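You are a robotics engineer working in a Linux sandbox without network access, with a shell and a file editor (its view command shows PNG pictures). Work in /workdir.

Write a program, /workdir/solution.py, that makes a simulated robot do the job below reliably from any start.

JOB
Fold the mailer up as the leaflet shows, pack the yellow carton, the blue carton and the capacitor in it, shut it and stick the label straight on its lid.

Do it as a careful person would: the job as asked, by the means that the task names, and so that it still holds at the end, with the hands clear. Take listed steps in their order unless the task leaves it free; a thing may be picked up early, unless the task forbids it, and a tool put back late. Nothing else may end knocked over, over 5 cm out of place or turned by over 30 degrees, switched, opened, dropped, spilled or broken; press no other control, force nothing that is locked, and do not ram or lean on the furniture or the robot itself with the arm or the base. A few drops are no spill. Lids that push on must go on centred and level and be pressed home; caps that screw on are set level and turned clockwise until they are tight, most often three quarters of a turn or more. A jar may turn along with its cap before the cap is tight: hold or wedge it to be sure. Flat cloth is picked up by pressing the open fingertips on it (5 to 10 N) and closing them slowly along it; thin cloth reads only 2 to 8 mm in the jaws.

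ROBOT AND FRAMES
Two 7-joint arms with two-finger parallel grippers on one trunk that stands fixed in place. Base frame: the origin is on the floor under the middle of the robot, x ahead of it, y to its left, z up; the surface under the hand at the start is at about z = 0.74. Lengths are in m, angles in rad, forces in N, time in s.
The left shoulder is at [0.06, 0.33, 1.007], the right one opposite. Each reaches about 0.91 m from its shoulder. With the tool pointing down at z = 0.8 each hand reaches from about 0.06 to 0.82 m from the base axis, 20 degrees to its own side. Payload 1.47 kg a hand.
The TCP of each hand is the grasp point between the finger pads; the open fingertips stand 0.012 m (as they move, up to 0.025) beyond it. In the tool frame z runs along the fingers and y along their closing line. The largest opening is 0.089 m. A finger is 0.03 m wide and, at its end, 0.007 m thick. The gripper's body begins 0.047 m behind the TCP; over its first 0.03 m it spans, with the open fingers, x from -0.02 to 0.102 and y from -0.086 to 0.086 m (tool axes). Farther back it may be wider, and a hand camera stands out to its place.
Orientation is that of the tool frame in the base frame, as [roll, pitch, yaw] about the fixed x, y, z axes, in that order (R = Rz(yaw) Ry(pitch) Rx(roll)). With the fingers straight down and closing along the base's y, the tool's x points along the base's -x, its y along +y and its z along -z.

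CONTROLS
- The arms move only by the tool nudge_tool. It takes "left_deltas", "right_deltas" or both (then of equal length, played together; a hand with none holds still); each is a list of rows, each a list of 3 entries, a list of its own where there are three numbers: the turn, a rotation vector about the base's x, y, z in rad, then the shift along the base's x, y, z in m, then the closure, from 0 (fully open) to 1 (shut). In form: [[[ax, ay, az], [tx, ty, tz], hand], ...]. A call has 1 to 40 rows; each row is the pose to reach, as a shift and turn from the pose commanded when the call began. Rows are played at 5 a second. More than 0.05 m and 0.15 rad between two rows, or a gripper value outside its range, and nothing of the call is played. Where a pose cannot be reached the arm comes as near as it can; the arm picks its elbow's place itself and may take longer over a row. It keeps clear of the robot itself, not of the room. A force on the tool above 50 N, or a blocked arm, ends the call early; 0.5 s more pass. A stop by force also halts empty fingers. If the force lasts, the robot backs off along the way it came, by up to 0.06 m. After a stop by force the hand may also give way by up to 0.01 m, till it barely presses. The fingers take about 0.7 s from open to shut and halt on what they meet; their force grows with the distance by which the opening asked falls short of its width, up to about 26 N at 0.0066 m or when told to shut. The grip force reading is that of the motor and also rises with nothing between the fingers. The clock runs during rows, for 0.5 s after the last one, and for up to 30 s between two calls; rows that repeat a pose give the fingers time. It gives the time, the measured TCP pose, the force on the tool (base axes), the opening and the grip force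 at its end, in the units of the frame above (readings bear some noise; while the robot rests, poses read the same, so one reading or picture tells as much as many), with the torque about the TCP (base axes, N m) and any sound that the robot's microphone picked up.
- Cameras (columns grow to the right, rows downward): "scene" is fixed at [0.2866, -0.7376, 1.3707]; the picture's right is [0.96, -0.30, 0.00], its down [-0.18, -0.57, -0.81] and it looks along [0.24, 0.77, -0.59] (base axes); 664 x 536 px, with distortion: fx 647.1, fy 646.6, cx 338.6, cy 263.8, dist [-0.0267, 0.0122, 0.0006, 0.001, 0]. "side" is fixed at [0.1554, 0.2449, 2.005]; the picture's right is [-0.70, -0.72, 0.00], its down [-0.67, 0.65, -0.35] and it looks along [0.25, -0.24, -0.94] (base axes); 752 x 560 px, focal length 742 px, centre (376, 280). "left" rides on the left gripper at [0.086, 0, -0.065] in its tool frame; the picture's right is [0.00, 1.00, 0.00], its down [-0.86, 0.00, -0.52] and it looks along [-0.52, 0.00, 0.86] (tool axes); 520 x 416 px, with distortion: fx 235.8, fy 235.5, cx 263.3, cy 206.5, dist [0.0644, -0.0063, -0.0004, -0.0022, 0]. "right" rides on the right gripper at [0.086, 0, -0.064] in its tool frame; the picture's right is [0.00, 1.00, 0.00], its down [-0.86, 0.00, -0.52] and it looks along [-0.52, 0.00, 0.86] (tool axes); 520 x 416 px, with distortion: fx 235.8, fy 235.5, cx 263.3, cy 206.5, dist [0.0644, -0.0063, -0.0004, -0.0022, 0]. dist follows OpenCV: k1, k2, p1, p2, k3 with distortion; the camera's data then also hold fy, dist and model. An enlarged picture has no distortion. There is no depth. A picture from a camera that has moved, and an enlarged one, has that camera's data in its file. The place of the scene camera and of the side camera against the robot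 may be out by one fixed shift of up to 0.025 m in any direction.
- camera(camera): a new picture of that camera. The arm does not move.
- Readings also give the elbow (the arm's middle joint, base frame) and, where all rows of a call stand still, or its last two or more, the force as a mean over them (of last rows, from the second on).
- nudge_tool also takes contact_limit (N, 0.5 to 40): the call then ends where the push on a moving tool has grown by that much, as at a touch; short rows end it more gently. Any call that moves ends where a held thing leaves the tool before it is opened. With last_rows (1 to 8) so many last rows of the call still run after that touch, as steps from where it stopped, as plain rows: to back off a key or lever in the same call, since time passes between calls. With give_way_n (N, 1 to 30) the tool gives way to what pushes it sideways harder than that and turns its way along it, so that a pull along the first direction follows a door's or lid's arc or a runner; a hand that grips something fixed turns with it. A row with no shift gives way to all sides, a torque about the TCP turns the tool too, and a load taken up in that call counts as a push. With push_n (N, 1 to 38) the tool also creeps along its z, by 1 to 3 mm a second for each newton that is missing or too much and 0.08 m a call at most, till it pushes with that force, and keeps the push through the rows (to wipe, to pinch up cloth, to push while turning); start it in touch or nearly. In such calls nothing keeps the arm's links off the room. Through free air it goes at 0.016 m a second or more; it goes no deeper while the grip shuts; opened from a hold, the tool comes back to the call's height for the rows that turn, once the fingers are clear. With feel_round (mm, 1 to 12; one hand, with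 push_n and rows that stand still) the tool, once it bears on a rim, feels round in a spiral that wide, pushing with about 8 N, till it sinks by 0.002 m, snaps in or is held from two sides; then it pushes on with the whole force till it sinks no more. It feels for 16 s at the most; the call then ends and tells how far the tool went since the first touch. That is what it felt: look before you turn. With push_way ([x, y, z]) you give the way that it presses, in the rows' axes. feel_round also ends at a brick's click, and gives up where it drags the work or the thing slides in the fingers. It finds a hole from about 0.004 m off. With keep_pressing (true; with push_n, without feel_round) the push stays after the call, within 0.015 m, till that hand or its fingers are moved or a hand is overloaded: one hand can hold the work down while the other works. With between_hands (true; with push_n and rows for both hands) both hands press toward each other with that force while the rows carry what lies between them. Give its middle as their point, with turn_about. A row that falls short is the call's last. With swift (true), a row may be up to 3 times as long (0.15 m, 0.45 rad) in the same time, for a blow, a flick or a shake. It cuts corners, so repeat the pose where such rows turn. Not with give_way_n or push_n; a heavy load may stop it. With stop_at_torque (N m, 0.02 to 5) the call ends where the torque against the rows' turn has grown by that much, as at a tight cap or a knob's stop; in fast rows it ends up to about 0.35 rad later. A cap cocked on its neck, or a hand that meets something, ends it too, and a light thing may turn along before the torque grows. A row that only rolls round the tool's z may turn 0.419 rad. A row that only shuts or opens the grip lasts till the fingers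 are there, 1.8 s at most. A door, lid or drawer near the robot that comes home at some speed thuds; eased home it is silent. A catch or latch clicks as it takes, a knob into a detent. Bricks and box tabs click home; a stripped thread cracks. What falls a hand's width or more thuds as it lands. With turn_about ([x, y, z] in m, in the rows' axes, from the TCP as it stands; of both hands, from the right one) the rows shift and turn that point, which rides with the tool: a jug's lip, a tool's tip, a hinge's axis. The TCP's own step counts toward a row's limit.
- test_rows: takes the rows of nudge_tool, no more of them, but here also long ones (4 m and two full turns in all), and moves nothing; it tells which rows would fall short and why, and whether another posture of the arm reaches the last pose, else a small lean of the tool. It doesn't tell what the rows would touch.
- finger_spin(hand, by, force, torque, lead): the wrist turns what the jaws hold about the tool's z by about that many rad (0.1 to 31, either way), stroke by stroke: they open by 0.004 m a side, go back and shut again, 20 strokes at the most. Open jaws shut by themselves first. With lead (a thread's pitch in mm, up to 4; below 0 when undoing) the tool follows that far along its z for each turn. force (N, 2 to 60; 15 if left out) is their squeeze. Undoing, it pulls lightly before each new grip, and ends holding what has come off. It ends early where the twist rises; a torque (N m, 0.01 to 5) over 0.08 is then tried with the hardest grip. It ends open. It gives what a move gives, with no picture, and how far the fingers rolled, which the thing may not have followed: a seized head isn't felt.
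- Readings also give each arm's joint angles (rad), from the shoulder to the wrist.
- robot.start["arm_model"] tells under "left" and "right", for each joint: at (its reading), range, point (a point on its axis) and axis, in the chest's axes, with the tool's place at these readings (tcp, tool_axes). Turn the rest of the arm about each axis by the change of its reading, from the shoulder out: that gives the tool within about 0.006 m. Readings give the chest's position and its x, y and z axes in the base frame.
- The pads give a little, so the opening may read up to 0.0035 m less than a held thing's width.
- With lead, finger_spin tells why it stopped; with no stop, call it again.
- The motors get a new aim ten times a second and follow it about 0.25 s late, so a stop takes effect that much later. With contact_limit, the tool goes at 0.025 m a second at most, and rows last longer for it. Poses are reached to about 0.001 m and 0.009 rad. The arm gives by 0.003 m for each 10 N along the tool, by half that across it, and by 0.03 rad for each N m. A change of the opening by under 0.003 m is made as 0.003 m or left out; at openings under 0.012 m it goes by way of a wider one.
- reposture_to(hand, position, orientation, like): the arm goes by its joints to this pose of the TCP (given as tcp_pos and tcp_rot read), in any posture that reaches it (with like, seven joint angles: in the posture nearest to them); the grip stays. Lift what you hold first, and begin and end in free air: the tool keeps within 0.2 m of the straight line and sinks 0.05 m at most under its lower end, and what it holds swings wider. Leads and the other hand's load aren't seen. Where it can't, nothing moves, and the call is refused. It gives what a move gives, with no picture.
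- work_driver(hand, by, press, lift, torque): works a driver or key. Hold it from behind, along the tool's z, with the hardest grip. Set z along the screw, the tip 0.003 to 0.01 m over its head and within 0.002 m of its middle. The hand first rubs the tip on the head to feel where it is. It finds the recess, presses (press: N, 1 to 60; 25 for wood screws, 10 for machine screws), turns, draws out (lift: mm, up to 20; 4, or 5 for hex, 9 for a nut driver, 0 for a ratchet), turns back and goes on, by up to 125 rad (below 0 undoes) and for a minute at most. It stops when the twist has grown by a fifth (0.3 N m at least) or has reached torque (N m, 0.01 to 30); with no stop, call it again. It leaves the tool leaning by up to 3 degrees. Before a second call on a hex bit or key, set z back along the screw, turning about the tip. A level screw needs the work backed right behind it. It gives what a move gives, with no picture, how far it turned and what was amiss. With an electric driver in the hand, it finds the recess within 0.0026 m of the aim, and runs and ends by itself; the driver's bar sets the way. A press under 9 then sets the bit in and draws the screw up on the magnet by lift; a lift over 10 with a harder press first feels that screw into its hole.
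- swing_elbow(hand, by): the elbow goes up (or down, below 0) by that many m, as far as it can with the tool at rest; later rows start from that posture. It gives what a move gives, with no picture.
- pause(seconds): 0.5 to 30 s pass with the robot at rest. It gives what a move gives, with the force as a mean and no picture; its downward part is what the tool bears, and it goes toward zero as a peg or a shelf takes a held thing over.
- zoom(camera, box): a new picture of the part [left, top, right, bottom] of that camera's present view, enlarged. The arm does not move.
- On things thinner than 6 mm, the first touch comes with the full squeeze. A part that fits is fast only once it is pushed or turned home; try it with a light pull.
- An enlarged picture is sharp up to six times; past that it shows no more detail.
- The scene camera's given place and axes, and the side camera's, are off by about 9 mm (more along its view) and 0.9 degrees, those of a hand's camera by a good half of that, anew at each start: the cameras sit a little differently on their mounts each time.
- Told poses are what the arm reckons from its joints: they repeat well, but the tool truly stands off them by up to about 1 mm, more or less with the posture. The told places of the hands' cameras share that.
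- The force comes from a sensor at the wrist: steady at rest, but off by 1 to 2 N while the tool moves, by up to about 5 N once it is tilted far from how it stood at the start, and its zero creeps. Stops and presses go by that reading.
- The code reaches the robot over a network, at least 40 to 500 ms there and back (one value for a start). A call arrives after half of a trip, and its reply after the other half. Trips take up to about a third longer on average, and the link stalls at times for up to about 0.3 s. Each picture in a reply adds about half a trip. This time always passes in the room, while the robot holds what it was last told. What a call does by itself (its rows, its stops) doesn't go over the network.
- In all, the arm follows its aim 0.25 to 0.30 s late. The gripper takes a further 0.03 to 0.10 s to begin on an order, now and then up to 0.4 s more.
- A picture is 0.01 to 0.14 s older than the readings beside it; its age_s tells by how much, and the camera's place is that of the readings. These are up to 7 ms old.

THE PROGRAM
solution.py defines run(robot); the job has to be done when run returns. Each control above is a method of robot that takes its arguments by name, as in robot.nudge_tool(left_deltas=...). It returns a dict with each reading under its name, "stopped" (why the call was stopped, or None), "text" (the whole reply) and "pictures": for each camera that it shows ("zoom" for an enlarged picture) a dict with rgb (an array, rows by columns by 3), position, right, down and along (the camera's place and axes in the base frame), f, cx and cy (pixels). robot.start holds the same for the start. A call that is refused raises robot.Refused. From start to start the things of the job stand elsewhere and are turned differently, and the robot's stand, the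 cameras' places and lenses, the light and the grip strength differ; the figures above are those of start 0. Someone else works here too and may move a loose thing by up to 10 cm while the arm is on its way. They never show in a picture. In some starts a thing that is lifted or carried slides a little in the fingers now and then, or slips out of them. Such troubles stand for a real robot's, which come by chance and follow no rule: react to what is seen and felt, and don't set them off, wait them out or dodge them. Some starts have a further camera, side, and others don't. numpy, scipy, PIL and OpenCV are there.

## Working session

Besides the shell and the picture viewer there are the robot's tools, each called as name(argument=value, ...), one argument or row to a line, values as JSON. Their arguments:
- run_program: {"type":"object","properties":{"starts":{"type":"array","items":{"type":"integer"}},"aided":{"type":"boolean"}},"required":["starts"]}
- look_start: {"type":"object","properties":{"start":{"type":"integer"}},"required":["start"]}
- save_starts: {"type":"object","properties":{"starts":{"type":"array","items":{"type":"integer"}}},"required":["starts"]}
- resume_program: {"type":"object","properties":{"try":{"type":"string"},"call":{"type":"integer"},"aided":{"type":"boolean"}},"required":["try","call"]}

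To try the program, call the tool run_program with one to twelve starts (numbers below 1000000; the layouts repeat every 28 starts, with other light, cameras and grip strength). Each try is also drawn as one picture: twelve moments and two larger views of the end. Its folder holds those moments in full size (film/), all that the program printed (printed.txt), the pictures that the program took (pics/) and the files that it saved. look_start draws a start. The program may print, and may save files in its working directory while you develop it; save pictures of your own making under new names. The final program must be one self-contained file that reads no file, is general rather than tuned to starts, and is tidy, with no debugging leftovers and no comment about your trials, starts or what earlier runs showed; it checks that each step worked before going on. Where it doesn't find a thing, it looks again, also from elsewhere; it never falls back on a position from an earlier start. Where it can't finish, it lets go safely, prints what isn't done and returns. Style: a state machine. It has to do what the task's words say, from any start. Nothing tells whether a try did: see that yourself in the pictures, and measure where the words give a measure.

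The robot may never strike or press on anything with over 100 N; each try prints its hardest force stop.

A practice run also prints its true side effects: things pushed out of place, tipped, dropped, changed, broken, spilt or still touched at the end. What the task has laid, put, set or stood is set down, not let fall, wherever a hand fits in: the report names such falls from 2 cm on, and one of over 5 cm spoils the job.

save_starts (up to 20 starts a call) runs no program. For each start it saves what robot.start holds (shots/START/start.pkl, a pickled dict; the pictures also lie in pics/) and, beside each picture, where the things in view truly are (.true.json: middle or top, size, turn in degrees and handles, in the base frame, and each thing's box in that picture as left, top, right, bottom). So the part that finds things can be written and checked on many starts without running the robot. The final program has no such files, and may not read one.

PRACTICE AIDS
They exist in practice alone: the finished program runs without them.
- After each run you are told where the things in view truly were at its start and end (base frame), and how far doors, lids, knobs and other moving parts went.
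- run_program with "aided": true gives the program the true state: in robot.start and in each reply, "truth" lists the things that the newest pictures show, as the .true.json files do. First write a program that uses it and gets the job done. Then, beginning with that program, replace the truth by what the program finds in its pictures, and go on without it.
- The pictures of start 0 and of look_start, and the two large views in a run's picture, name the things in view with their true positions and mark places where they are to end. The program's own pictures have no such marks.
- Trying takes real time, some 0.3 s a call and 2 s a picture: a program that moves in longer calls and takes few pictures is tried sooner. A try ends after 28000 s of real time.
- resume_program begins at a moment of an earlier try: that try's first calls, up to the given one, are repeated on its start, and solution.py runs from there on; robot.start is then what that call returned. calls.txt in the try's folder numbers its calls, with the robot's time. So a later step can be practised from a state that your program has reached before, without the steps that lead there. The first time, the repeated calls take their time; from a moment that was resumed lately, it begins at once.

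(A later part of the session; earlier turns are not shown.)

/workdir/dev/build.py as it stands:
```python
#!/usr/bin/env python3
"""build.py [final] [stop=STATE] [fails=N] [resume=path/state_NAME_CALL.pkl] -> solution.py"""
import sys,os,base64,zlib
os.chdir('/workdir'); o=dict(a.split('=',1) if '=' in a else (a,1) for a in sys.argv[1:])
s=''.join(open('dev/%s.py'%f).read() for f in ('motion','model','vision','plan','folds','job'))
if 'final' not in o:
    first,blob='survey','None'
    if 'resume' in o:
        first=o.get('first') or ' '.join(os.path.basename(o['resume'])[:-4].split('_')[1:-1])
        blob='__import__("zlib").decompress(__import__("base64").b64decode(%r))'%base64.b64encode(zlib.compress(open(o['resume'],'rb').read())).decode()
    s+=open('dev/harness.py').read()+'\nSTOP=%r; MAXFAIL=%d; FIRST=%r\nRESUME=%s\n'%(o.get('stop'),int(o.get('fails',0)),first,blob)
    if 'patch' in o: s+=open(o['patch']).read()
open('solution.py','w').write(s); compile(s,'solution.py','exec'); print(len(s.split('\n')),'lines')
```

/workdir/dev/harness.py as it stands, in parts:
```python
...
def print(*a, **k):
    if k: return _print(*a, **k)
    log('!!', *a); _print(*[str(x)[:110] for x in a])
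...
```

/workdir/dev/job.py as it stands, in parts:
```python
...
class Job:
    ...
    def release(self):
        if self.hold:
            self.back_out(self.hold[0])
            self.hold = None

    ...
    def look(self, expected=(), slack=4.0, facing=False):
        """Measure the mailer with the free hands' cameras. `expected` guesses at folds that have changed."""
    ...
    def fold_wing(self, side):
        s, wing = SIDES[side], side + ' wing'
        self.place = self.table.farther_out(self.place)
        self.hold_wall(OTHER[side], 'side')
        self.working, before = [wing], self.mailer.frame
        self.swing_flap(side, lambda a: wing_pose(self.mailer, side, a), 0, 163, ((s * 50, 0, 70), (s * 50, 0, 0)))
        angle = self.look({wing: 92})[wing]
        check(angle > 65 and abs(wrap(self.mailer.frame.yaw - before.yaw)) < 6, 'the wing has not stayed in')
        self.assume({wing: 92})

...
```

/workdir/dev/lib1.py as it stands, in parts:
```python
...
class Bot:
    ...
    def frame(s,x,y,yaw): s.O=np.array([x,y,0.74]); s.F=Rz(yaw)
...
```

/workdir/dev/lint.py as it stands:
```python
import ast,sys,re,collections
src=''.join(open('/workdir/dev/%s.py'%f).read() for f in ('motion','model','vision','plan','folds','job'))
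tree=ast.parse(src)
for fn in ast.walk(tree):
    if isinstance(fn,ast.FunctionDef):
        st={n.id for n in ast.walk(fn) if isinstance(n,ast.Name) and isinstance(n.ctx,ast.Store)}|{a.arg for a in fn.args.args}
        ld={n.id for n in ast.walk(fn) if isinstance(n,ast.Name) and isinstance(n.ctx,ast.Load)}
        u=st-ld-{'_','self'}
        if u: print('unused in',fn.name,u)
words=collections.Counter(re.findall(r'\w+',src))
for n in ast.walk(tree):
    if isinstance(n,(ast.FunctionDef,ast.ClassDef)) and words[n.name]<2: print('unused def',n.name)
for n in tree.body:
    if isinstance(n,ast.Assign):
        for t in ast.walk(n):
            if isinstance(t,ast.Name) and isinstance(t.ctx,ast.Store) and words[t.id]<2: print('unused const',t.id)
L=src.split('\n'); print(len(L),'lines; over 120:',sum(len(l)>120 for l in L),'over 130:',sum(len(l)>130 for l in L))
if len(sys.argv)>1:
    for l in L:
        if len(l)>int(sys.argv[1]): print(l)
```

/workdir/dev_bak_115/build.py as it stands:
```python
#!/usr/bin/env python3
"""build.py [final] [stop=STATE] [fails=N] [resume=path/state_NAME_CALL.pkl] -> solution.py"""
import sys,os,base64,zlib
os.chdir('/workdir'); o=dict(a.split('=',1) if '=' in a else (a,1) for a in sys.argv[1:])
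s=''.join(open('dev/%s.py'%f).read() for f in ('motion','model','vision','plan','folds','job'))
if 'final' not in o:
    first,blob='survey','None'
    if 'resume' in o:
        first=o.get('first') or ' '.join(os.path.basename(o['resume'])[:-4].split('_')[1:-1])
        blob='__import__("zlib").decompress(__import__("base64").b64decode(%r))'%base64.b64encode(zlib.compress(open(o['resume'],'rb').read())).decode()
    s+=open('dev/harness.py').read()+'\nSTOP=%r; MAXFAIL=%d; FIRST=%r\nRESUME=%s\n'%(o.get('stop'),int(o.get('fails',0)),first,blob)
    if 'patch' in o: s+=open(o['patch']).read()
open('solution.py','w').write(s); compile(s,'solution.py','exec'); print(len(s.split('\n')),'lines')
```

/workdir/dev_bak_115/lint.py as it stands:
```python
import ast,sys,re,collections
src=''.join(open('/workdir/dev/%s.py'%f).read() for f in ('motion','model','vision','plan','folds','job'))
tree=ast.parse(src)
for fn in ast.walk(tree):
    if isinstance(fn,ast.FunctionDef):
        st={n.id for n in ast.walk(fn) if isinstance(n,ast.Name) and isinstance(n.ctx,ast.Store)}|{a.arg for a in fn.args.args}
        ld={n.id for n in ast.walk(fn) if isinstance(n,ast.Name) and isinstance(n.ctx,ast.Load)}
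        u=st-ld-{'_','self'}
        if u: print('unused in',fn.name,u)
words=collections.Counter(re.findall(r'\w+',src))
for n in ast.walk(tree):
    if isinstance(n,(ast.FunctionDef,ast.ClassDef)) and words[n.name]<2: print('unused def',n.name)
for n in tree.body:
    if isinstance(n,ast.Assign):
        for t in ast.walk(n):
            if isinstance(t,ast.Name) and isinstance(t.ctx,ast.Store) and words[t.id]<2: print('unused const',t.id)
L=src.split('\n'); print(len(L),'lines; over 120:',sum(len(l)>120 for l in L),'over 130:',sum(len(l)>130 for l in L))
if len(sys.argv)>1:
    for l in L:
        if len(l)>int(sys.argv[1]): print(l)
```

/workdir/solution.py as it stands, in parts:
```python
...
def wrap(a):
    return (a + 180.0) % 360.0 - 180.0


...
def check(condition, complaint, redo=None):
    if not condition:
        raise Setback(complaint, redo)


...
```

```bash
cd /workdir && python3 - <<'E'
s=open('dev/job.py').read()
old="""        check(angle > 65 and abs(wrap(self.mailer.frame.yaw - before.yaw)) < 6, 'the wing has not stayed in')
"""
new="""        check(abs(wrap(self.mailer.frame.yaw - before.yaw)) < 6, 'the mailer has turned along with the wing')
        if angle < 65:  # one camera alone may misjudge it
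            self.release()
            check(self.look({wing: 92})[wing] > 45, 'the wing has not stayed in')
"""
assert old in s
open('dev/job.py','w').write(s.replace(old,new))
E
python3 dev/build.py final && python3 dev/lint.py 120; python3 -c "import solution; print('ok')"; cp solution.py final_117.py; nproc; uptime
for s in 214 215 216 218 219 220 221 223; do grep -a "^== inspect" runs/115_start$s/log.txt | grep -o -E "t[0-9]+ real[0-9]+" | head -1; done | tr '\n' ' '; echo; for s in 180 181 182 183; do grep -a "^== inspect" runs/112_start$s/log.txt | grep -o -E "t[0-9]+ real[0-9]+" | head -1; done | tr '\n' ' '; echo
for d in runs/116_start*; do echo -n "$(stat -c %y $d/printed.txt | cut -c12-19) "; done; echo
for n in $(seq 60 111); do c=$(ls -d runs/$(printf %03d $n)_start* 2>/dev/null | wc -l); f=$(ls runs/$(printf %03d $n)_start*/log.txt 2>/dev/null | head -1); [ -n "$f" ] && echo -n "$n:n=$c:$(grep -a '^==' $f | tail -1 | grep -o -E 'call [0-9]+ t[0-9]+ real[0-9]+' | tr ' ' _) "; done
```

```text
2138 lines
2138 lines; over 120: 0 over 130: 0
ok
2
 08:29:24 up 22:44,  0 users,  load average: 0.03, 0.03, 0.03
t1185 real2574 t964 real2194 t1095 real2448 t973 real2226 t1027 real2349 t1011 real2266 t1076 real2323 t1378 real2857 
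t1210 real1549 t976 real1271 t1030 real1336 t1122 real1438 
08:13:58 08:13:34 08:14:18 08:12:28 08:14:37 08:12:15 08:16:32 08:09:23 08:11:35 08:27:15 
60:n=1:call_293_t769_real305 61:n=1:call_436_t779_real69 62:n=1:call_475_t804_real94 63:n=1:call_328_t842_real208 64:n=1:call_306_t790_real26 65:n=1:call_330_t858_real171 66:n=7:call_285_t757_real1085 67:n=7:call_335_t877_real1408 70:n=8:call_333_t864_real1340 71:n=12:call_333_t887_real1447 72:n=1:call_233_t624_real71 73:n=12:call_435_t958_real1629 74:n=1:call_504_t1088_real55 75:n=1:call_489_t1086_real11 76:n=1:call_497_t1104_real37 77:n=1:call_522_t1145_real108 78:n=12:call_522_t1089_real1480 79:n=1:call_400_t958_real4 80:n=1:call_400_t966_real13 81:n=12:call_454_t1098_real1920 82:n=1:call_178_t414_real43 83:n=1:call_171_t392_real9 84:n=1:call_334_t661_real490 85:n=1:call_441_t1083_real1082 86:n=12:call_643_t1483_real1592 87:n=6:call_17_t25_real73 89:n=1: 90:n=1: 91:n=1: 92:n=1: 93:n=1:call_441_t1020_real139 94:n=1:call_426_t981_real106 95:n=1: 96:n=1:call_476_t1111_real262 97:n=1:call_426_t981_real30 98:n=1: 99:n=1: 100:n=1: 101:n=1: 102:n=1: 103:n=1: 104:n=1: 105:n=1: 106:n=1: 107:n=1: 108:n=1: 109:n=1: 110:n=1: 111:n=1: 
```

run_program(
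  starts=[232,233,234,235,236,237,238],
)

```text
start 232: the program ran to its end; ended at 1200 s after 468 calls; force stops 0; side effects: none; picture: runs/117_start232/film.png
truly, at the start (base frame, m): mailer middle [0.573, 0.042, 0.741], turned -89.0 degrees; yellow carton middle [0.768, 0.21, 0.749], turned -19.0 degrees; mailer inside top [0.577, 0.042, 0.743], turned -89.0 degrees; blue carton middle [0.614, 0.344, 0.748], turned 11.0 degrees; capacitor middle [0.444, 0.248, 0.749], turned -7.0 degrees; label middle [0.608, -0.274, 0.816], turned -84.0 degrees; mailer right front ear middle [0.496, -0.065, 0.741], turned to -0.0 degrees (shut 90.0, open 0.0); mailer right inner wall middle [0.577, -0.138, 0.741], turned to -0.0 degrees (shut 90.0, open 0.0); mailer right wall top middle [0.577, -0.106, 0.741], turned to -0.0 degrees (shut 90.0, open 0.0); mailer right outer wall middle [0.576, -0.073, 0.741], turned to -0.0 degrees (shut 90.0, open 0.0); mailer front wall middle [0.492, 0.04, 0.741], turned to 0.0 degrees (shut 90.0, open 0.0); label feeder middle [0.657, -0.269, 0.777], turned -84.0 degrees; mailer right back ear middle [0.655, -0.061, 0.741], turned to 0.0 degrees (shut 90.0, open 0.0); mailer left inner wall middle [0.568, 0.222, 0.741], turned to -0.0 degrees (shut 90.0, open 0.0); mailer left front ear middle [0.491, 0.145, 0.741], turned to -0.0 degrees (shut 90.0, open 0.0); mailer left wall top middle [0.569, 0.19, 0.741], turned to -0.0 degrees (shut 90.0, open 0.0)
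truly, at the end (base frame, m): mailer middle [0.471, 0.021, 0.741], turned -90.0 degrees; yellow carton middle [0.469, 0.069, 0.752], turned 0.0 degrees; mailer inside top [0.475, 0.021, 0.743], turned -90.0 degrees; blue carton middle [0.469, -0.023, 0.751], turned -90.0 degrees; capacitor middle [0.466, 0.024, 0.752], turned -180.0 degrees; label middle [0.473, 0.002, 0.8], turned -89.0 degrees; mailer right wall top middle [0.472, -0.062, 0.8], turned to 92.1 degrees (shut 90.0, open 0.0); mailer left wall top middle [0.471, 0.103, 0.8], turned to 91.3 degrees (shut 90.0, open 0.0); mailer right front ear middle [0.442, -0.062, 0.77], turned to 89.4 degrees (shut 90.0, open 0.0); mailer right outer wall middle [0.472, -0.066, 0.771], turned to 89.5 degrees (shut 90.0, open 0.0); mailer left front ear middle [0.442, 0.103, 0.77], turned to 89.4 degrees (shut 90.0, open 0.0); mailer left outer wall middle [0.471, 0.107, 0.771], turned to 89.5 degrees (shut 90.0, open 0.0); mailer right lid wing middle [0.473, -0.053, 0.777], turned to 92.5 degrees (shut 90.0, open 0.0); mailer left lid wing middle [0.472, 0.094, 0.777], turned to 92.2 degrees (shut 90.0, open 0.0); mailer right inner wall middle [0.472, -0.058, 0.772], turned to 87.2 degrees (shut 90.0, open 0.0); mailer left inner wall middle [0.471, 0.099, 0.772], turned to 88.0 degrees (shut 90.0, open 0.0)
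truly, parts that move: mailer right front ear turns from 90 (shut) to 0 (open) degrees: -0 at the start, -4.4 to 149.7 on the way, 89.4 at the end; mailer right inner wall turns from 90 (shut) to 0 (open) degrees: -0 at the start, -0 to 107.8 on the way, 87.2 at the end; mailer right wall top turns from 90 (shut) to 0 (open) degrees: -0 at the start, -1 to 99.5 on the way, 92.1 at the end; mailer right outer wall turns from 90 (shut) to 0 (open) degrees: -0 at the start, -0.2 to 90.4 on the way, 89.5 at the end; mailer front wall turns from 90 (shut) to 0 (open) degrees: 0 at the start, 0 to 138 on the way, 89.3 at the end; mailer right back ear turns from 90 (shut) to 0 (open) degrees: 0 at the start, -23.6 to 147.4 on the way, 89.5 at the end; mailer left inner wall turns from 90 (shut) to 0 (open) degrees: -0 at the start, -0 to 108.8 on the way, 88 at the end; mailer left front ear turns from 90 (shut) to 0 (open) degrees: -0 at the start, -4.4 to 152.8 on the way, 89.4 at the end
blue: the blue carton is not between the fingers
The mailer is folded, packed, shut and labelled.

start 233: the program ran to its end; ended at 1128 s after 489 calls; force stops 0; side effects: none; picture: runs/117_start233/film.png
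truly, at the start (base frame, m): mailer middle [0.7, -0.052, 0.741], turned 112.0 degrees; yellow carton middle [0.7, 0.235, 0.749], turned -172.0 degrees; mailer inside top [0.696, -0.053, 0.743], turned 112.0 degrees; blue carton middle [0.57, 0.194, 0.748], turned -151.0 degrees; capacitor middle [0.757, 0.304, 0.749], turned -167.0 degrees; label middle [0.605, -0.385, 0.816], turned -58.0 degrees; mailer tuck flap middle [0.48, -0.139, 0.741], turned to -0.0 degrees (shut 90.0, open 0.0); mailer lid middle [0.551, -0.111, 0.741], turned to -0.0 degrees (shut 90.0, open 0.0); mailer right lid wing middle [0.515, -0.022, 0.741], turned to 0.0 degrees (shut 90.0, open 0.0); mailer left lid wing middle [0.586, -0.2, 0.741], turned to 0.0 degrees (shut 90.0, open 0.0); mailer back wall middle [0.624, -0.082, 0.741], turned to -0.0 degrees (shut 90.0, open 0.0); mailer right back ear middle [0.587, 0.016, 0.741], turned to 0.0 degrees (shut 90.0, open 0.0); mailer left back ear middle [0.665, -0.179, 0.741], turned to 0.0 degrees (shut 90.0, open 0.0); label feeder middle [0.647, -0.359, 0.777], turned -58.0 degrees; mailer right outer wall middle [0.657, 0.055, 0.741], turned to -0.0 degrees (shut 90.0, open 0.0); mailer right wall top middle [0.645, 0.086, 0.741], turned to -0.0 degrees (shut 90.0, open 0.0)
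truly, at the end (base frame, m): mailer middle [0.572, 0.073, 0.741], turned -79.0 degrees; yellow carton middle [0.559, 0.118, 0.752], turned 11.0 degrees; mailer inside top [0.576, 0.073, 0.743], turned -79.0 degrees; blue carton middle [0.575, 0.023, 0.751], turned 102.0 degrees; capacitor middle [0.569, 0.073, 0.752], turned -168.0 degrees; label middle [0.577, 0.054, 0.8], turned -79.0 degrees; mailer left wall top middle [0.556, 0.154, 0.8], turned to 91.6 degrees (shut 90.0, open 0.0); mailer right wall top middle [0.589, -0.008, 0.8], turned to 92.2 degrees (shut 90.0, open 0.0); mailer left front ear middle [0.527, 0.148, 0.77], turned to 89.4 degrees (shut 90.0, open 0.0); mailer left outer wall middle [0.556, 0.157, 0.771], turned to 89.5 degrees (shut 90.0, open 0.0); mailer right front ear middle [0.56, -0.014, 0.77], turned to 89.4 degrees (shut 90.0, open 0.0); mailer left lid wing middle [0.559, 0.144, 0.777], turned to 94.7 degrees (shut 90.0, open 0.0); mailer left inner wall middle [0.557, 0.15, 0.772], turned to 87.7 degrees (shut 90.0, open 0.0); mailer right outer wall middle [0.589, -0.012, 0.771], turned to 89.5 degrees (shut 90.0, open 0.0); mailer right lid wing middle [0.588, 0.001, 0.777], turned to 93.2 degrees (shut 90.0, open 0.0); mailer right inner wall middle [0.588, -0.005, 0.772], turned to 87.1 degrees (shut 90.0, open 0.0)
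truly, parts that move: mailer tuck flap turns from 90 (shut) to 0 (open) degrees: -0 at the start, -0.7 to 128.2 on the way, 88.1 at the end; mailer lid turns from 90 (shut) to 0 (open) degrees: -0 at the start, -5.5 to 91.5 on the way, 91.5 at the end; mailer right lid wing turns from 90 (shut) to 0 (open) degrees: 0 at the start, 0 to 159.5 on the way, 93.2 at the end; mailer left lid wing turns from 90 (shut) to 0 (open) degrees: 0 at the start, 0 to 161.8 on the way, 94.7 at the end; mailer back wall turns from 90 (shut) to 0 (open) degrees: -0 at the start, -0 to 145.7 on the way, 91.2 at the end; mailer right back ear turns from 90 (shut) to 0 (open) degrees: 0 at the start, -21.4 to 146.1 on the way, 89.5 at the end; mailer left back ear turns from 90 (shut) to 0 (open) degrees: 0 at the start, -21.4 to 150.6 on the way, 89.5 at the end; mailer right outer wall turns from 90 (shut) to 0 (open) degrees: -0 at the start, -0 to 90.4 on the way, 89.5 at the end
The mailer is folded, packed, shut and labelled.

start 234: the program ran to its end; ended at 1036 s after 453 calls; force stops 0; side effects: none; picture: runs/117_start234/film.png
truly, at the start (base frame, m): mailer middle [0.588, -0.036, 0.741], turned -14.0 degrees; yellow carton middle [0.833, 0.113, 0.749], turned 136.0 degrees; mailer inside top [0.589, -0.033, 0.743], turned -14.0 degrees; blue carton middle [0.484, 0.304, 0.748], turned -12.0 degrees; capacitor middle [0.497, 0.22, 0.749], turned -108.0 degrees; label middle [0.681, -0.244, 0.816], turned -105.0 degrees; mailer left front ear middle [0.468, -0.089, 0.741], turned to -0.0 degrees (shut 90.0, open 0.0); mailer front wall middle [0.569, -0.115, 0.741], turned to 0.0 degrees (shut 90.0, open 0.0); mailer left outer wall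 middle [0.476, -0.009, 0.741], turned to -0.0 degrees (shut 90.0, open 0.0); mailer left lid wing middle [0.533, 0.142, 0.741], turned to 0.0 degrees (shut 90.0, open 0.0); mailer left wall top middle [0.444, -0.001, 0.741], turned to -0.0 degrees (shut 90.0, open 0.0); mailer left inner wall middle [0.413, 0.006, 0.741], turned to -0.0 degrees (shut 90.0, open 0.0); mailer left back ear middle [0.505, 0.066, 0.741], turned to 0.0 degrees (shut 90.0, open 0.0); mailer right front ear middle [0.672, -0.139, 0.741], turned to -0.0 degrees (shut 90.0, open 0.0); mailer tuck flap middle [0.644, 0.193, 0.741], turned to -0.0 degrees (shut 90.0, open 0.0); mailer lid middle [0.626, 0.119, 0.741], turned to -0.0 degrees (shut 90.0, open 0.0)
truly, at the end (base frame, m): mailer middle [0.525, -0.023, 0.741], turned -91.0 degrees; yellow carton middle [0.523, 0.02, 0.752], turned -1.0 degrees; mailer inside top [0.529, -0.023, 0.743], turned -91.0 degrees; blue carton middle [0.52, -0.071, 0.751], turned -90.0 degrees; capacitor middle [0.522, -0.025, 0.752], turned 180.0 degrees; label middle [0.526, -0.043, 0.8], turned -91.0 degrees; mailer left wall top middle [0.526, 0.06, 0.801], turned to 88.2 degrees (shut 90.0, open 0.0); mailer right wall top middle [0.524, -0.105, 0.8], turned to 93.3 degrees (shut 90.0, open 0.0); mailer left front ear middle [0.497, 0.06, 0.77], turned to 89.4 degrees (shut 90.0, open 0.0); mailer left outer wall middle [0.526, 0.063, 0.771], turned to 89.5 degrees (shut 90.0, open 0.0); mailer left lid wing middle [0.527, 0.05, 0.777], turned to 95.4 degrees (shut 90.0, open 0.0); mailer left inner wall middle [0.526, 0.056, 0.772], turned to 91.1 degrees (shut 90.0, open 0.0); mailer right front ear middle [0.495, -0.105, 0.77], turned to 89.4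 degrees (shut 90.0, open 0.0); mailer right outer wall middle [0.524, -0.109, 0.771], turned to 89.5 degrees (shut 90.0, open 0.0); mailer right lid wing middle [0.525, -0.096, 0.777], turned to 93.9 degrees (shut 90.0, open 0.0); mailer left back ear middle [0.554, 0.06, 0.769], turned to 89.5 degrees (shut 90.0, open 0.0)
truly, parts that move: mailer left front ear turns from 90 (shut) to 0 (open) degrees: -0 at the start, -6.7 to 150 on the way, 89.4 at the end; mailer front wall turns from 90 (shut) to 0 (open) degrees: 0 at the start, 0 to 139.6 on the way, 89.3 at the end; mailer left outer wall turns from 90 (shut) to 0 (open) degrees: -0 at the start, -0 to 90.3 on the way, 89.5 at the end; mailer left lid wing turns from 90 (shut) to 0 (open) degrees: 0 at the start, 0 to 162.9 on the way, 95.4 at the end; mailer left wall top turns from 90 (shut) to 0 (open) degrees: -0 at the start, -0.2 to 98.1 on the way, 88.2 at the end; mailer left inner wall turns from 90 (shut) to 0 (open) degrees: -0 at the start, -0 to 107.2 on the way, 91.1 at the end; mailer left back ear turns from 90 (shut) to 0 (open) degrees: 0 at the start, -22.1 to 149.8 on the way, 89.5 at the end; mailer right front ear turns from 90 (shut) to 0 (open) degrees: -0 at the start, -6.7 to 154.2 on the way, 89.4 at the end
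yellow: the yellow carton has to be taken anew
The mailer is folded, packed, shut and labelled.

start 235: the program ran to its end; ended at 1416 s after 545 calls; force stops 0; side effects: none; picture: runs/117_start235/film.png
truly, at the start (base frame, m): mailer middle [0.597, 0.13, 0.741], turned 152.0 degrees; yellow carton middle [0.561, 0.481, 0.749], turned 149.0 degrees; mailer inside top [0.595, 0.127, 0.743], turned 152.0 degrees; blue carton middle [0.691, 0.353, 0.748], turned 123.0 degrees; capacitor middle [0.52, 0.334, 0.749], turned 99.0 degrees; label middle [0.509, -0.193, 0.816], turned -112.0 degrees; mailer right lid wing middle [0.437, 0.034, 0.741], turned to 0.0 degrees (shut 90.0, open 0.0); mailer lid middle [0.521, -0.011, 0.741], turned to -0.0 degrees (shut 90.0, open 0.0); mailer tuck flap middle [0.486, -0.078, 0.741], turned to -0.0 degrees (shut 90.0, open 0.0); mailer right back ear middle [0.467, 0.109, 0.741], turned to 0.0 degrees (shut 90.0, open 0.0); mailer back wall middle [0.559, 0.059, 0.741], turned to -0.0 degrees (shut 90.0, open 0.0); mailer left lid wing middle [0.606, -0.057, 0.741], turned to 0.0 degrees (shut 90.0, open 0.0); mailer right outer wall middle [0.495, 0.185, 0.741], turned to -0.0 degrees (shut 90.0, open 0.0); mailer left back ear middle [0.652, 0.011, 0.741], turned to 0.0 degrees (shut 90.0, open 0.0); mailer right wall top middle [0.466, 0.2, 0.741], turned to -0.0 degrees (shut 90.0, open 0.0); label feeder middle [0.555, -0.212, 0.777], turned -112.0 degrees
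truly, at the end (base frame, m): mailer middle [0.537, 0.224, 0.741], turned -90.0 degrees; yellow carton middle [0.531, 0.268, 0.752], turned 0.0 degrees; mailer inside top [0.541, 0.224, 0.743], turned -90.0 degrees; blue carton middle [0.532, 0.178, 0.751], turned 1.0 degrees; capacitor middle [0.532, 0.224, 0.752], turned 1.0 degrees; label middle [0.537, 0.204, 0.8], turned -90.0 degrees; mailer right wall top middle [0.538, 0.141, 0.801], turned to 90.0 degrees (shut 90.0, open 0.0); mailer left wall top middle [0.537, 0.307, 0.8], turned to 92.1 degrees (shut 90.0, open 0.0); mailer left front ear middle [0.507, 0.306, 0.77], turned to 89.4 degrees (shut 90.0, open 0.0); mailer right front ear middle [0.509, 0.141, 0.77], turned to 89.4 degrees (shut 90.0, open 0.0); mailer right outer wall middle [0.538, 0.138, 0.771], turned to 89.5 degrees (shut 90.0, open 0.0); mailer right lid wing middle [0.539, 0.15, 0.777], turned to 92.1 degrees (shut 90.0, open 0.0); mailer right inner wall middle [0.538, 0.145, 0.772], turned to 89.3 degrees (shut 90.0, open 0.0); mailer left outer wall middle [0.537, 0.31, 0.771], turned to 89.5 degrees (shut 90.0, open 0.0); mailer left lid wing middle [0.538, 0.296, 0.777], turned to 96.2 degrees (shut 90.0, open 0.0); mailer left inner wall middle [0.537, 0.303, 0.772], turned to 87.2 degrees (shut 90.0, open 0.0)
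truly, parts that move: mailer right lid wing turns from 90 (shut) to 0 (open) degrees: 0 at the start, 0 to 157.2 on the way, 92.1 at the end; mailer lid turns from 90 (shut) to 0 (open) degrees: -0 at the start, -4.8 to 91.5 on the way, 91.5 at the end; mailer tuck flap turns from 90 (shut) to 0 (open) degrees: -0 at the start, -1.5 to 127.9 on the way, 88.1 at the end; mailer right back ear turns from 90 (shut) to 0 (open) degrees: 0 at the start, -18.6 to 144.6 on the way, 89.5 at the end; mailer back wall turns from 90 (shut) to 0 (open) degrees: -0 at the start, -0.1 to 144.6 on the way, 91.2 at the end; mailer left lid wing turns from 90 (shut) to 0 (open) degrees: 0 at the start, 0 to 163.7 on the way, 96.2 at the end; mailer right outer wall turns from 90 (shut) to 0 (open) degrees: -0 at the start, -0 to 90.4 on the way, 89.5 at the end; mailer left back ear turns from 90 (shut) to 0 (open) degrees: 0 at the start, -18.6 to 154.5 on the way, 89.5 at the end
crease: left hand out of reach, approached as far as the arm can: row 1 (row 1: joint 6, 7 at its end (1 is at the shoulder); short by 0.006 m and 0.105 rad)
The mailer is folded, packed, shut and labelled.

start 236: the program ran to its end; ended at 1210 s after 517 calls; force stops 0; side effects: none; picture: runs/117_start236/film.png
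truly, at the start (base frame, m): mailer middle [0.529, 0.02, 0.741], turned -135.0 degrees; yellow carton middle [0.654, 0.363, 0.749], turned 77.0 degrees; mailer inside top [0.532, 0.017, 0.743], turned -135.0 degrees; blue carton middle [0.495, 0.373, 0.748], turned 137.0 degrees; capacitor middle [0.399, 0.206, 0.749], turned 136.0 degrees; label middle [0.384, -0.256, 0.816], turned -81.0 degrees; mailer left front ear middle [0.546, 0.15, 0.741], turned to -0.0 degrees (shut 90.0, open 0.0); mailer right inner wall middle [0.402, -0.108, 0.741], turned to -0.0 degrees (shut 90.0, open 0.0); label feeder middle [0.432, -0.249, 0.777], turned -81.0 degrees; mailer right wall top middle [0.424, -0.085, 0.741], turned to -0.0 degrees (shut 90.0, open 0.0); mailer front wall middle [0.472, 0.077, 0.741], turned to 0.0 degrees (shut 90.0, open 0.0); mailer right outer wall middle [0.448, -0.062, 0.741], turned to -0.0 degrees (shut 90.0, open 0.0); mailer left wall top middle [0.633, 0.125, 0.741], turned to -0.0 degrees (shut 90.0, open 0.0); mailer left inner wall middle [0.656, 0.148, 0.741], turned to -0.0 degrees (shut 90.0, open 0.0); mailer left outer wall middle [0.61, 0.102, 0.741], turned to -0.0 degrees (shut 90.0, open 0.0); mailer right front ear middle [0.399, 0.001, 0.741], turned to -0.0 degrees (shut 90.0, open 0.0)
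truly, at the end (base frame, m): mailer middle [0.541, 0.157, 0.741], turned -81.0 degrees; yellow carton middle [0.532, 0.203, 0.752], turned 9.0 degrees; mailer inside top [0.545, 0.158, 0.743], turned -81.0 degrees; blue carton middle [0.544, 0.109, 0.751], turned 99.0 degrees; capacitor middle [0.538, 0.156, 0.752], turned 9.0 degrees; label middle [0.541, 0.137, 0.8], turned -81.0 degrees; mailer right wall top middle [0.554, 0.076, 0.8], turned to 93.1 degrees (shut 90.0, open 0.0); mailer left wall top middle [0.528, 0.239, 0.8], turned to 92.3 degrees (shut 90.0, open 0.0); label feeder middle [0.432, -0.249, 0.777], turned -81.0 degrees; mailer left front ear middle [0.499, 0.234, 0.77], turned to 89.4 degrees (shut 90.0, open 0.0); mailer right front ear middle [0.525, 0.071, 0.77], turned to 89.4 degrees (shut 90.0, open 0.0); mailer right outer wall middle [0.555, 0.072, 0.771], turned to 89.5 degrees (shut 90.0, open 0.0); mailer right lid wing middle [0.554, 0.085, 0.777], turned to 93.5 degrees (shut 90.0, open 0.0); mailer right inner wall middle [0.554, 0.079, 0.771], turned to 86.2 degrees (shut 90.0, open 0.0); mailer left outer wall middle [0.528, 0.242, 0.771], turned to 89.5 degrees (shut 90.0, open 0.0); mailer left lid wing middle [0.531, 0.23, 0.777], turned to 94.0 degrees (shut 90.0, open 0.0)
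truly, parts that move: mailer left front ear turns from 90 (shut) to 0 (open) degrees: -0 at the start, -6.7 to 147.8 on the way, 89.4 at the end; mailer right inner wall turns from 90 (shut) to 0 (open) degrees: -0 at the start, -0 to 108.4 on the way, 86.2 at the end; mailer right wall top turns from 90 (shut) to 0 (open) degrees: -0 at the start, -0.9 to 99.3 on the way, 93.1 at the end; mailer front wall turns from 90 (shut) to 0 (open) degrees: 0 at the start, 0 to 139.6 on the way, 89.3 at the end; mailer right outer wall turns from 90 (shut) to 0 (open) degrees: -0 at the start, -0 to 90.4 on the way, 89.5 at the end; mailer left wall top turns from 90 (shut) to 0 (open) degrees: -0 at the start, -0.1 to 98.3 on the way, 92.3 at the end; mailer left inner wall turns from 90 (shut) to 0 (open) degrees: -0 at the start, -0 to 108.1 on the way, 86.9 at the end; mailer left outer wall turns from 90 (shut) to 0 (open) degrees: -0 at the start, -0 to 90.4 on the way, 89.5 at the end
align: the yellow carton is not between the fingers
The mailer is folded, packed, shut and labelled.

start 237: the program ran to its end; ended at 1151 s after 530 calls; force stops 0; side effects: sp label is still touched; picture: runs/117_start237/film.png
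truly, at the start (base frame, m): mailer middle [0.497, 0.145, 0.741], turned -76.0 degrees; yellow carton middle [0.607, 0.401, 0.749], turned 176.0 degrees; mailer inside top [0.501, 0.146, 0.743], turned -76.0 degrees; blue carton middle [0.417, 0.441, 0.748], turned -98.0 degrees; capacitor middle [0.38, 0.275, 0.749], turned -134.0 degrees; label middle [0.577, -0.13, 0.816], turned -114.0 degrees; mailer right front ear middle [0.446, 0.024, 0.741], turned to -0.0 degrees (shut 90.0, open 0.0); mailer right inner wall middle [0.542, -0.029, 0.741], turned to -0.0 degrees (shut 90.0, open 0.0); mailer right wall top middle [0.534, 0.002, 0.741], turned to -0.0 degrees (shut 90.0, open 0.0); mailer right outer wall middle [0.526, 0.034, 0.741], turned to -0.0 degrees (shut 90.0, open 0.0); label feeder middle [0.621, -0.15, 0.777], turned -114.0 degrees; mailer right back ear middle [0.6, 0.063, 0.741], turned to 0.0 degrees (shut 90.0, open 0.0); mailer front wall middle [0.419, 0.126, 0.741], turned to 0.0 degrees (shut 90.0, open 0.0); mailer left inner wall middle [0.453, 0.32, 0.741], turned to -0.0 degrees (shut 90.0, open 0.0); mailer left wall top middle [0.46, 0.289, 0.741], turned to -0.0 degrees (shut 90.0, open 0.0); mailer left back ear middle [0.548, 0.267, 0.741], turned to 0.0 degrees (shut 90.0, open 0.0)
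truly, at the end (base frame, m): mailer middle [0.494, 0.071, 0.741], turned -85.0 degrees; yellow carton middle [0.488, 0.119, 0.752], turned 5.0 degrees; mailer inside top [0.498, 0.072, 0.743], turned -85.0 degrees; blue carton middle [0.496, 0.027, 0.751], turned -174.0 degrees; capacitor middle [0.492, 0.073, 0.752], turned -176.0 degrees; label middle [0.431, 0.287, 0.994], turned -94.0 degrees; mailer left wall top middle [0.487, 0.154, 0.801], turned to 89.5 degrees (shut 90.0, open 0.0); mailer right wall top middle [0.501, -0.011, 0.8], turned to 93.1 degrees (shut 90.0, open 0.0); mailer left front ear middle [0.458, 0.151, 0.77], turned to 89.4 degrees (shut 90.0, open 0.0); mailer right front ear middle [0.472, -0.014, 0.77], turned to 89.4 degrees (shut 90.0, open 0.0); mailer left outer wall middle [0.487, 0.157, 0.771], turned to 89.5 degrees (shut 90.0, open 0.0); mailer left lid wing middle [0.489, 0.144, 0.777], turned to 94.6 degrees (shut 90.0, open 0.0); mailer left inner wall middle [0.488, 0.15, 0.772], turned to 89.8 degrees (shut 90.0, open 0.0); mailer right outer wall middle [0.501, -0.015, 0.771], turned to 89.5 degrees (shut 90.0, open 0.0); mailer right lid wing middle [0.501, -0.001, 0.777], turned to 95.3 degrees (shut 90.0, open 0.0); mailer right inner wall middle [0.501, -0.007, 0.771], turned to 86.2 degrees (shut 90.0, open 0.0)
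truly, parts that move: mailer right front ear turns from 90 (shut) to 0 (open) degrees: -0 at the start, -8.5 to 151.2 on the way, 89.4 at the end; mailer right inner wall turns from 90 (shut) to 0 (open) degrees: -0 at the start, -0 to 108.6 on the way, 86.2 at the end; mailer right wall top turns from 90 (shut) to 0 (open) degrees: -0 at the start, -1 to 99.4 on the way, 93.1 at the end; mailer right outer wall turns from 90 (shut) to 0 (open) degrees: -0 at the start, -0 to 90.4 on the way, 89.5 at the end; mailer right back ear turns from 90 (shut) to 0 (open) degrees: 0 at the start, -24.4 to 145.6 on the way, 89.5 at the end; mailer front wall turns from 90 (shut) to 0 (open) degrees: 0 at the start, -0.1 to 140.6 on the way, 89.3 at the end; mailer left inner wall turns from 90 (shut) to 0 (open) degrees: -0 at the start, -0 to 108.6 on the way, 89.8 at the end; mailer left wall top turns from 90 (shut) to 0 (open) degrees: -0 at the start, -0.1 to 98.5 on the way, 89.5 at the end
inspect: the label is not to be seen on the lid
inspect: the label is not to be seen on the lid
inspect: the label is not to be seen on the lid
inspect: the label is not to be seen on the lid
inspect: the label is not to be seen on the lid
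inspect: the label is not to be seen on the lid
inspect: the label is not to be seen on the lid
inspect: the label is not to be seen on the lid
inspect: the label is not to be seen on the lid
Not done: see the lid shut and the label straight on it

start 238: the program ran to its end; ended at 1055 s after 466 calls; force stops 0; side effects: none; picture: runs/117_start238/film.png
truly, at the start (base frame, m): mailer middle [0.535, 0.114, 0.741], turned -73.0 degrees; yellow carton middle [0.65, 0.439, 0.749], turned -115.0 degrees; mailer inside top [0.538, 0.115, 0.743], turned -73.0 degrees; blue carton middle [0.549, 0.424, 0.748], turned 122.0 degrees; capacitor middle [0.759, 0.404, 0.749], turned -47.0 degrees; label middle [0.583, -0.226, 0.816], turned -95.0 degrees; mailer left inner wall middle [0.482, 0.287, 0.741], turned to -0.0 degrees (shut 90.0, open 0.0); mailer left wall top middle [0.491, 0.256, 0.741], turned to -0.0 degrees (shut 90.0, open 0.0); mailer right front ear middle [0.489, -0.009, 0.741], turned to -0.0 degrees (shut 90.0, open 0.0); mailer left outer wall middle [0.501, 0.225, 0.741], turned to -0.0 degrees (shut 90.0, open 0.0); mailer left front ear middle [0.428, 0.192, 0.741], turned to -0.0 degrees (shut 90.0, open 0.0); mailer front wall middle [0.457, 0.091, 0.741], turned to 0.0 degrees (shut 90.0, open 0.0); mailer right outer wall middle [0.568, 0.004, 0.741], turned to -0.0 degrees (shut 90.0, open 0.0); mailer right wall top middle [0.578, -0.028, 0.741], turned to -0.0 degrees (shut 90.0, open 0.0); mailer left back ear middle [0.58, 0.238, 0.741], turned to 0.0 degrees (shut 90.0, open 0.0); mailer right inner wall middle [0.587, -0.058, 0.741], turned to -0.0 degrees (shut 90.0, open 0.0)
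truly, at the end (base frame, m): mailer middle [0.524, 0.182, 0.741], turned -74.0 degrees; yellow carton middle [0.509, 0.225, 0.752], turned -164.0 degrees; mailer inside top [0.528, 0.183, 0.743], turned -74.0 degrees; blue carton middle [0.535, 0.137, 0.751], turned 107.0 degrees; capacitor middle [0.523, 0.182, 0.752], turned 16.0 degrees; label middle [0.529, 0.163, 0.8], turned -74.0 degrees; mailer left wall top middle [0.5, 0.261, 0.8], turned to 91.8 degrees (shut 90.0, open 0.0); mailer right wall top middle [0.547, 0.103, 0.8], turned to 93.0 degrees (shut 90.0, open 0.0); mailer left front ear middle [0.472, 0.253, 0.77], turned to 89.4 degrees (shut 90.0, open 0.0); mailer right front ear middle [0.519, 0.094, 0.77], turned to 89.4 degrees (shut 90.0, open 0.0); mailer left outer wall middle [0.499, 0.264, 0.771], turned to 89.5 degrees (shut 90.0, open 0.0); mailer left lid wing middle [0.504, 0.252, 0.777], turned to 94.8 degrees (shut 90.0, open 0.0); mailer left inner wall middle [0.502, 0.258, 0.772], turned to 87.5 degrees (shut 90.0, open 0.0); mailer right outer wall middle [0.548, 0.099, 0.771], turned to 89.5 degrees (shut 90.0, open 0.0); mailer right lid wing middle [0.546, 0.112, 0.777], turned to 93.9 degrees (shut 90.0, open 0.0); mailer left back ear middle [0.528, 0.269, 0.769], turned to 89.5 degrees (shut 90.0, open 0.0)
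truly, parts that move: mailer left inner wall turns from 90 (shut) to 0 (open) degrees: -0 at the start, -0 to 109 on the way, 87.5 at the end; mailer left wall top turns from 90 (shut) to 0 (open) degrees: -0 at the start, -0.2 to 97.7 on the way, 91.8 at the end; mailer right front ear turns from 90 (shut) to 0 (open) degrees: -0 at the start, -6.7 to 147.9 on the way, 89.4 at the end; mailer left outer wall turns from 90 (shut) to 0 (open) degrees: -0 at the start, -0 to 90.4 on the way, 89.5 at the end; mailer left front ear turns from 90 (shut) to 0 (open) degrees: -0 at the start, -6.7 to 151.3 on the way, 89.4 at the end; mailer front wall turns from 90 (shut) to 0 (open) degrees: 0 at the start, 0 to 139.5 on the way, 89.3 at the end; mailer right outer wall turns from 90 (shut) to 0 (open) degrees: -0 at the start, -0 to 90.4 on the way, 89.5 at the end; mailer right wall top turns from 90 (shut) to 0 (open) degrees: -0 at the start, -0.9 to 99.4 on the way, 93 at the end
blue: the blue carton is not between the fingers
The mailer is folded, packed, shut and labelled.
```

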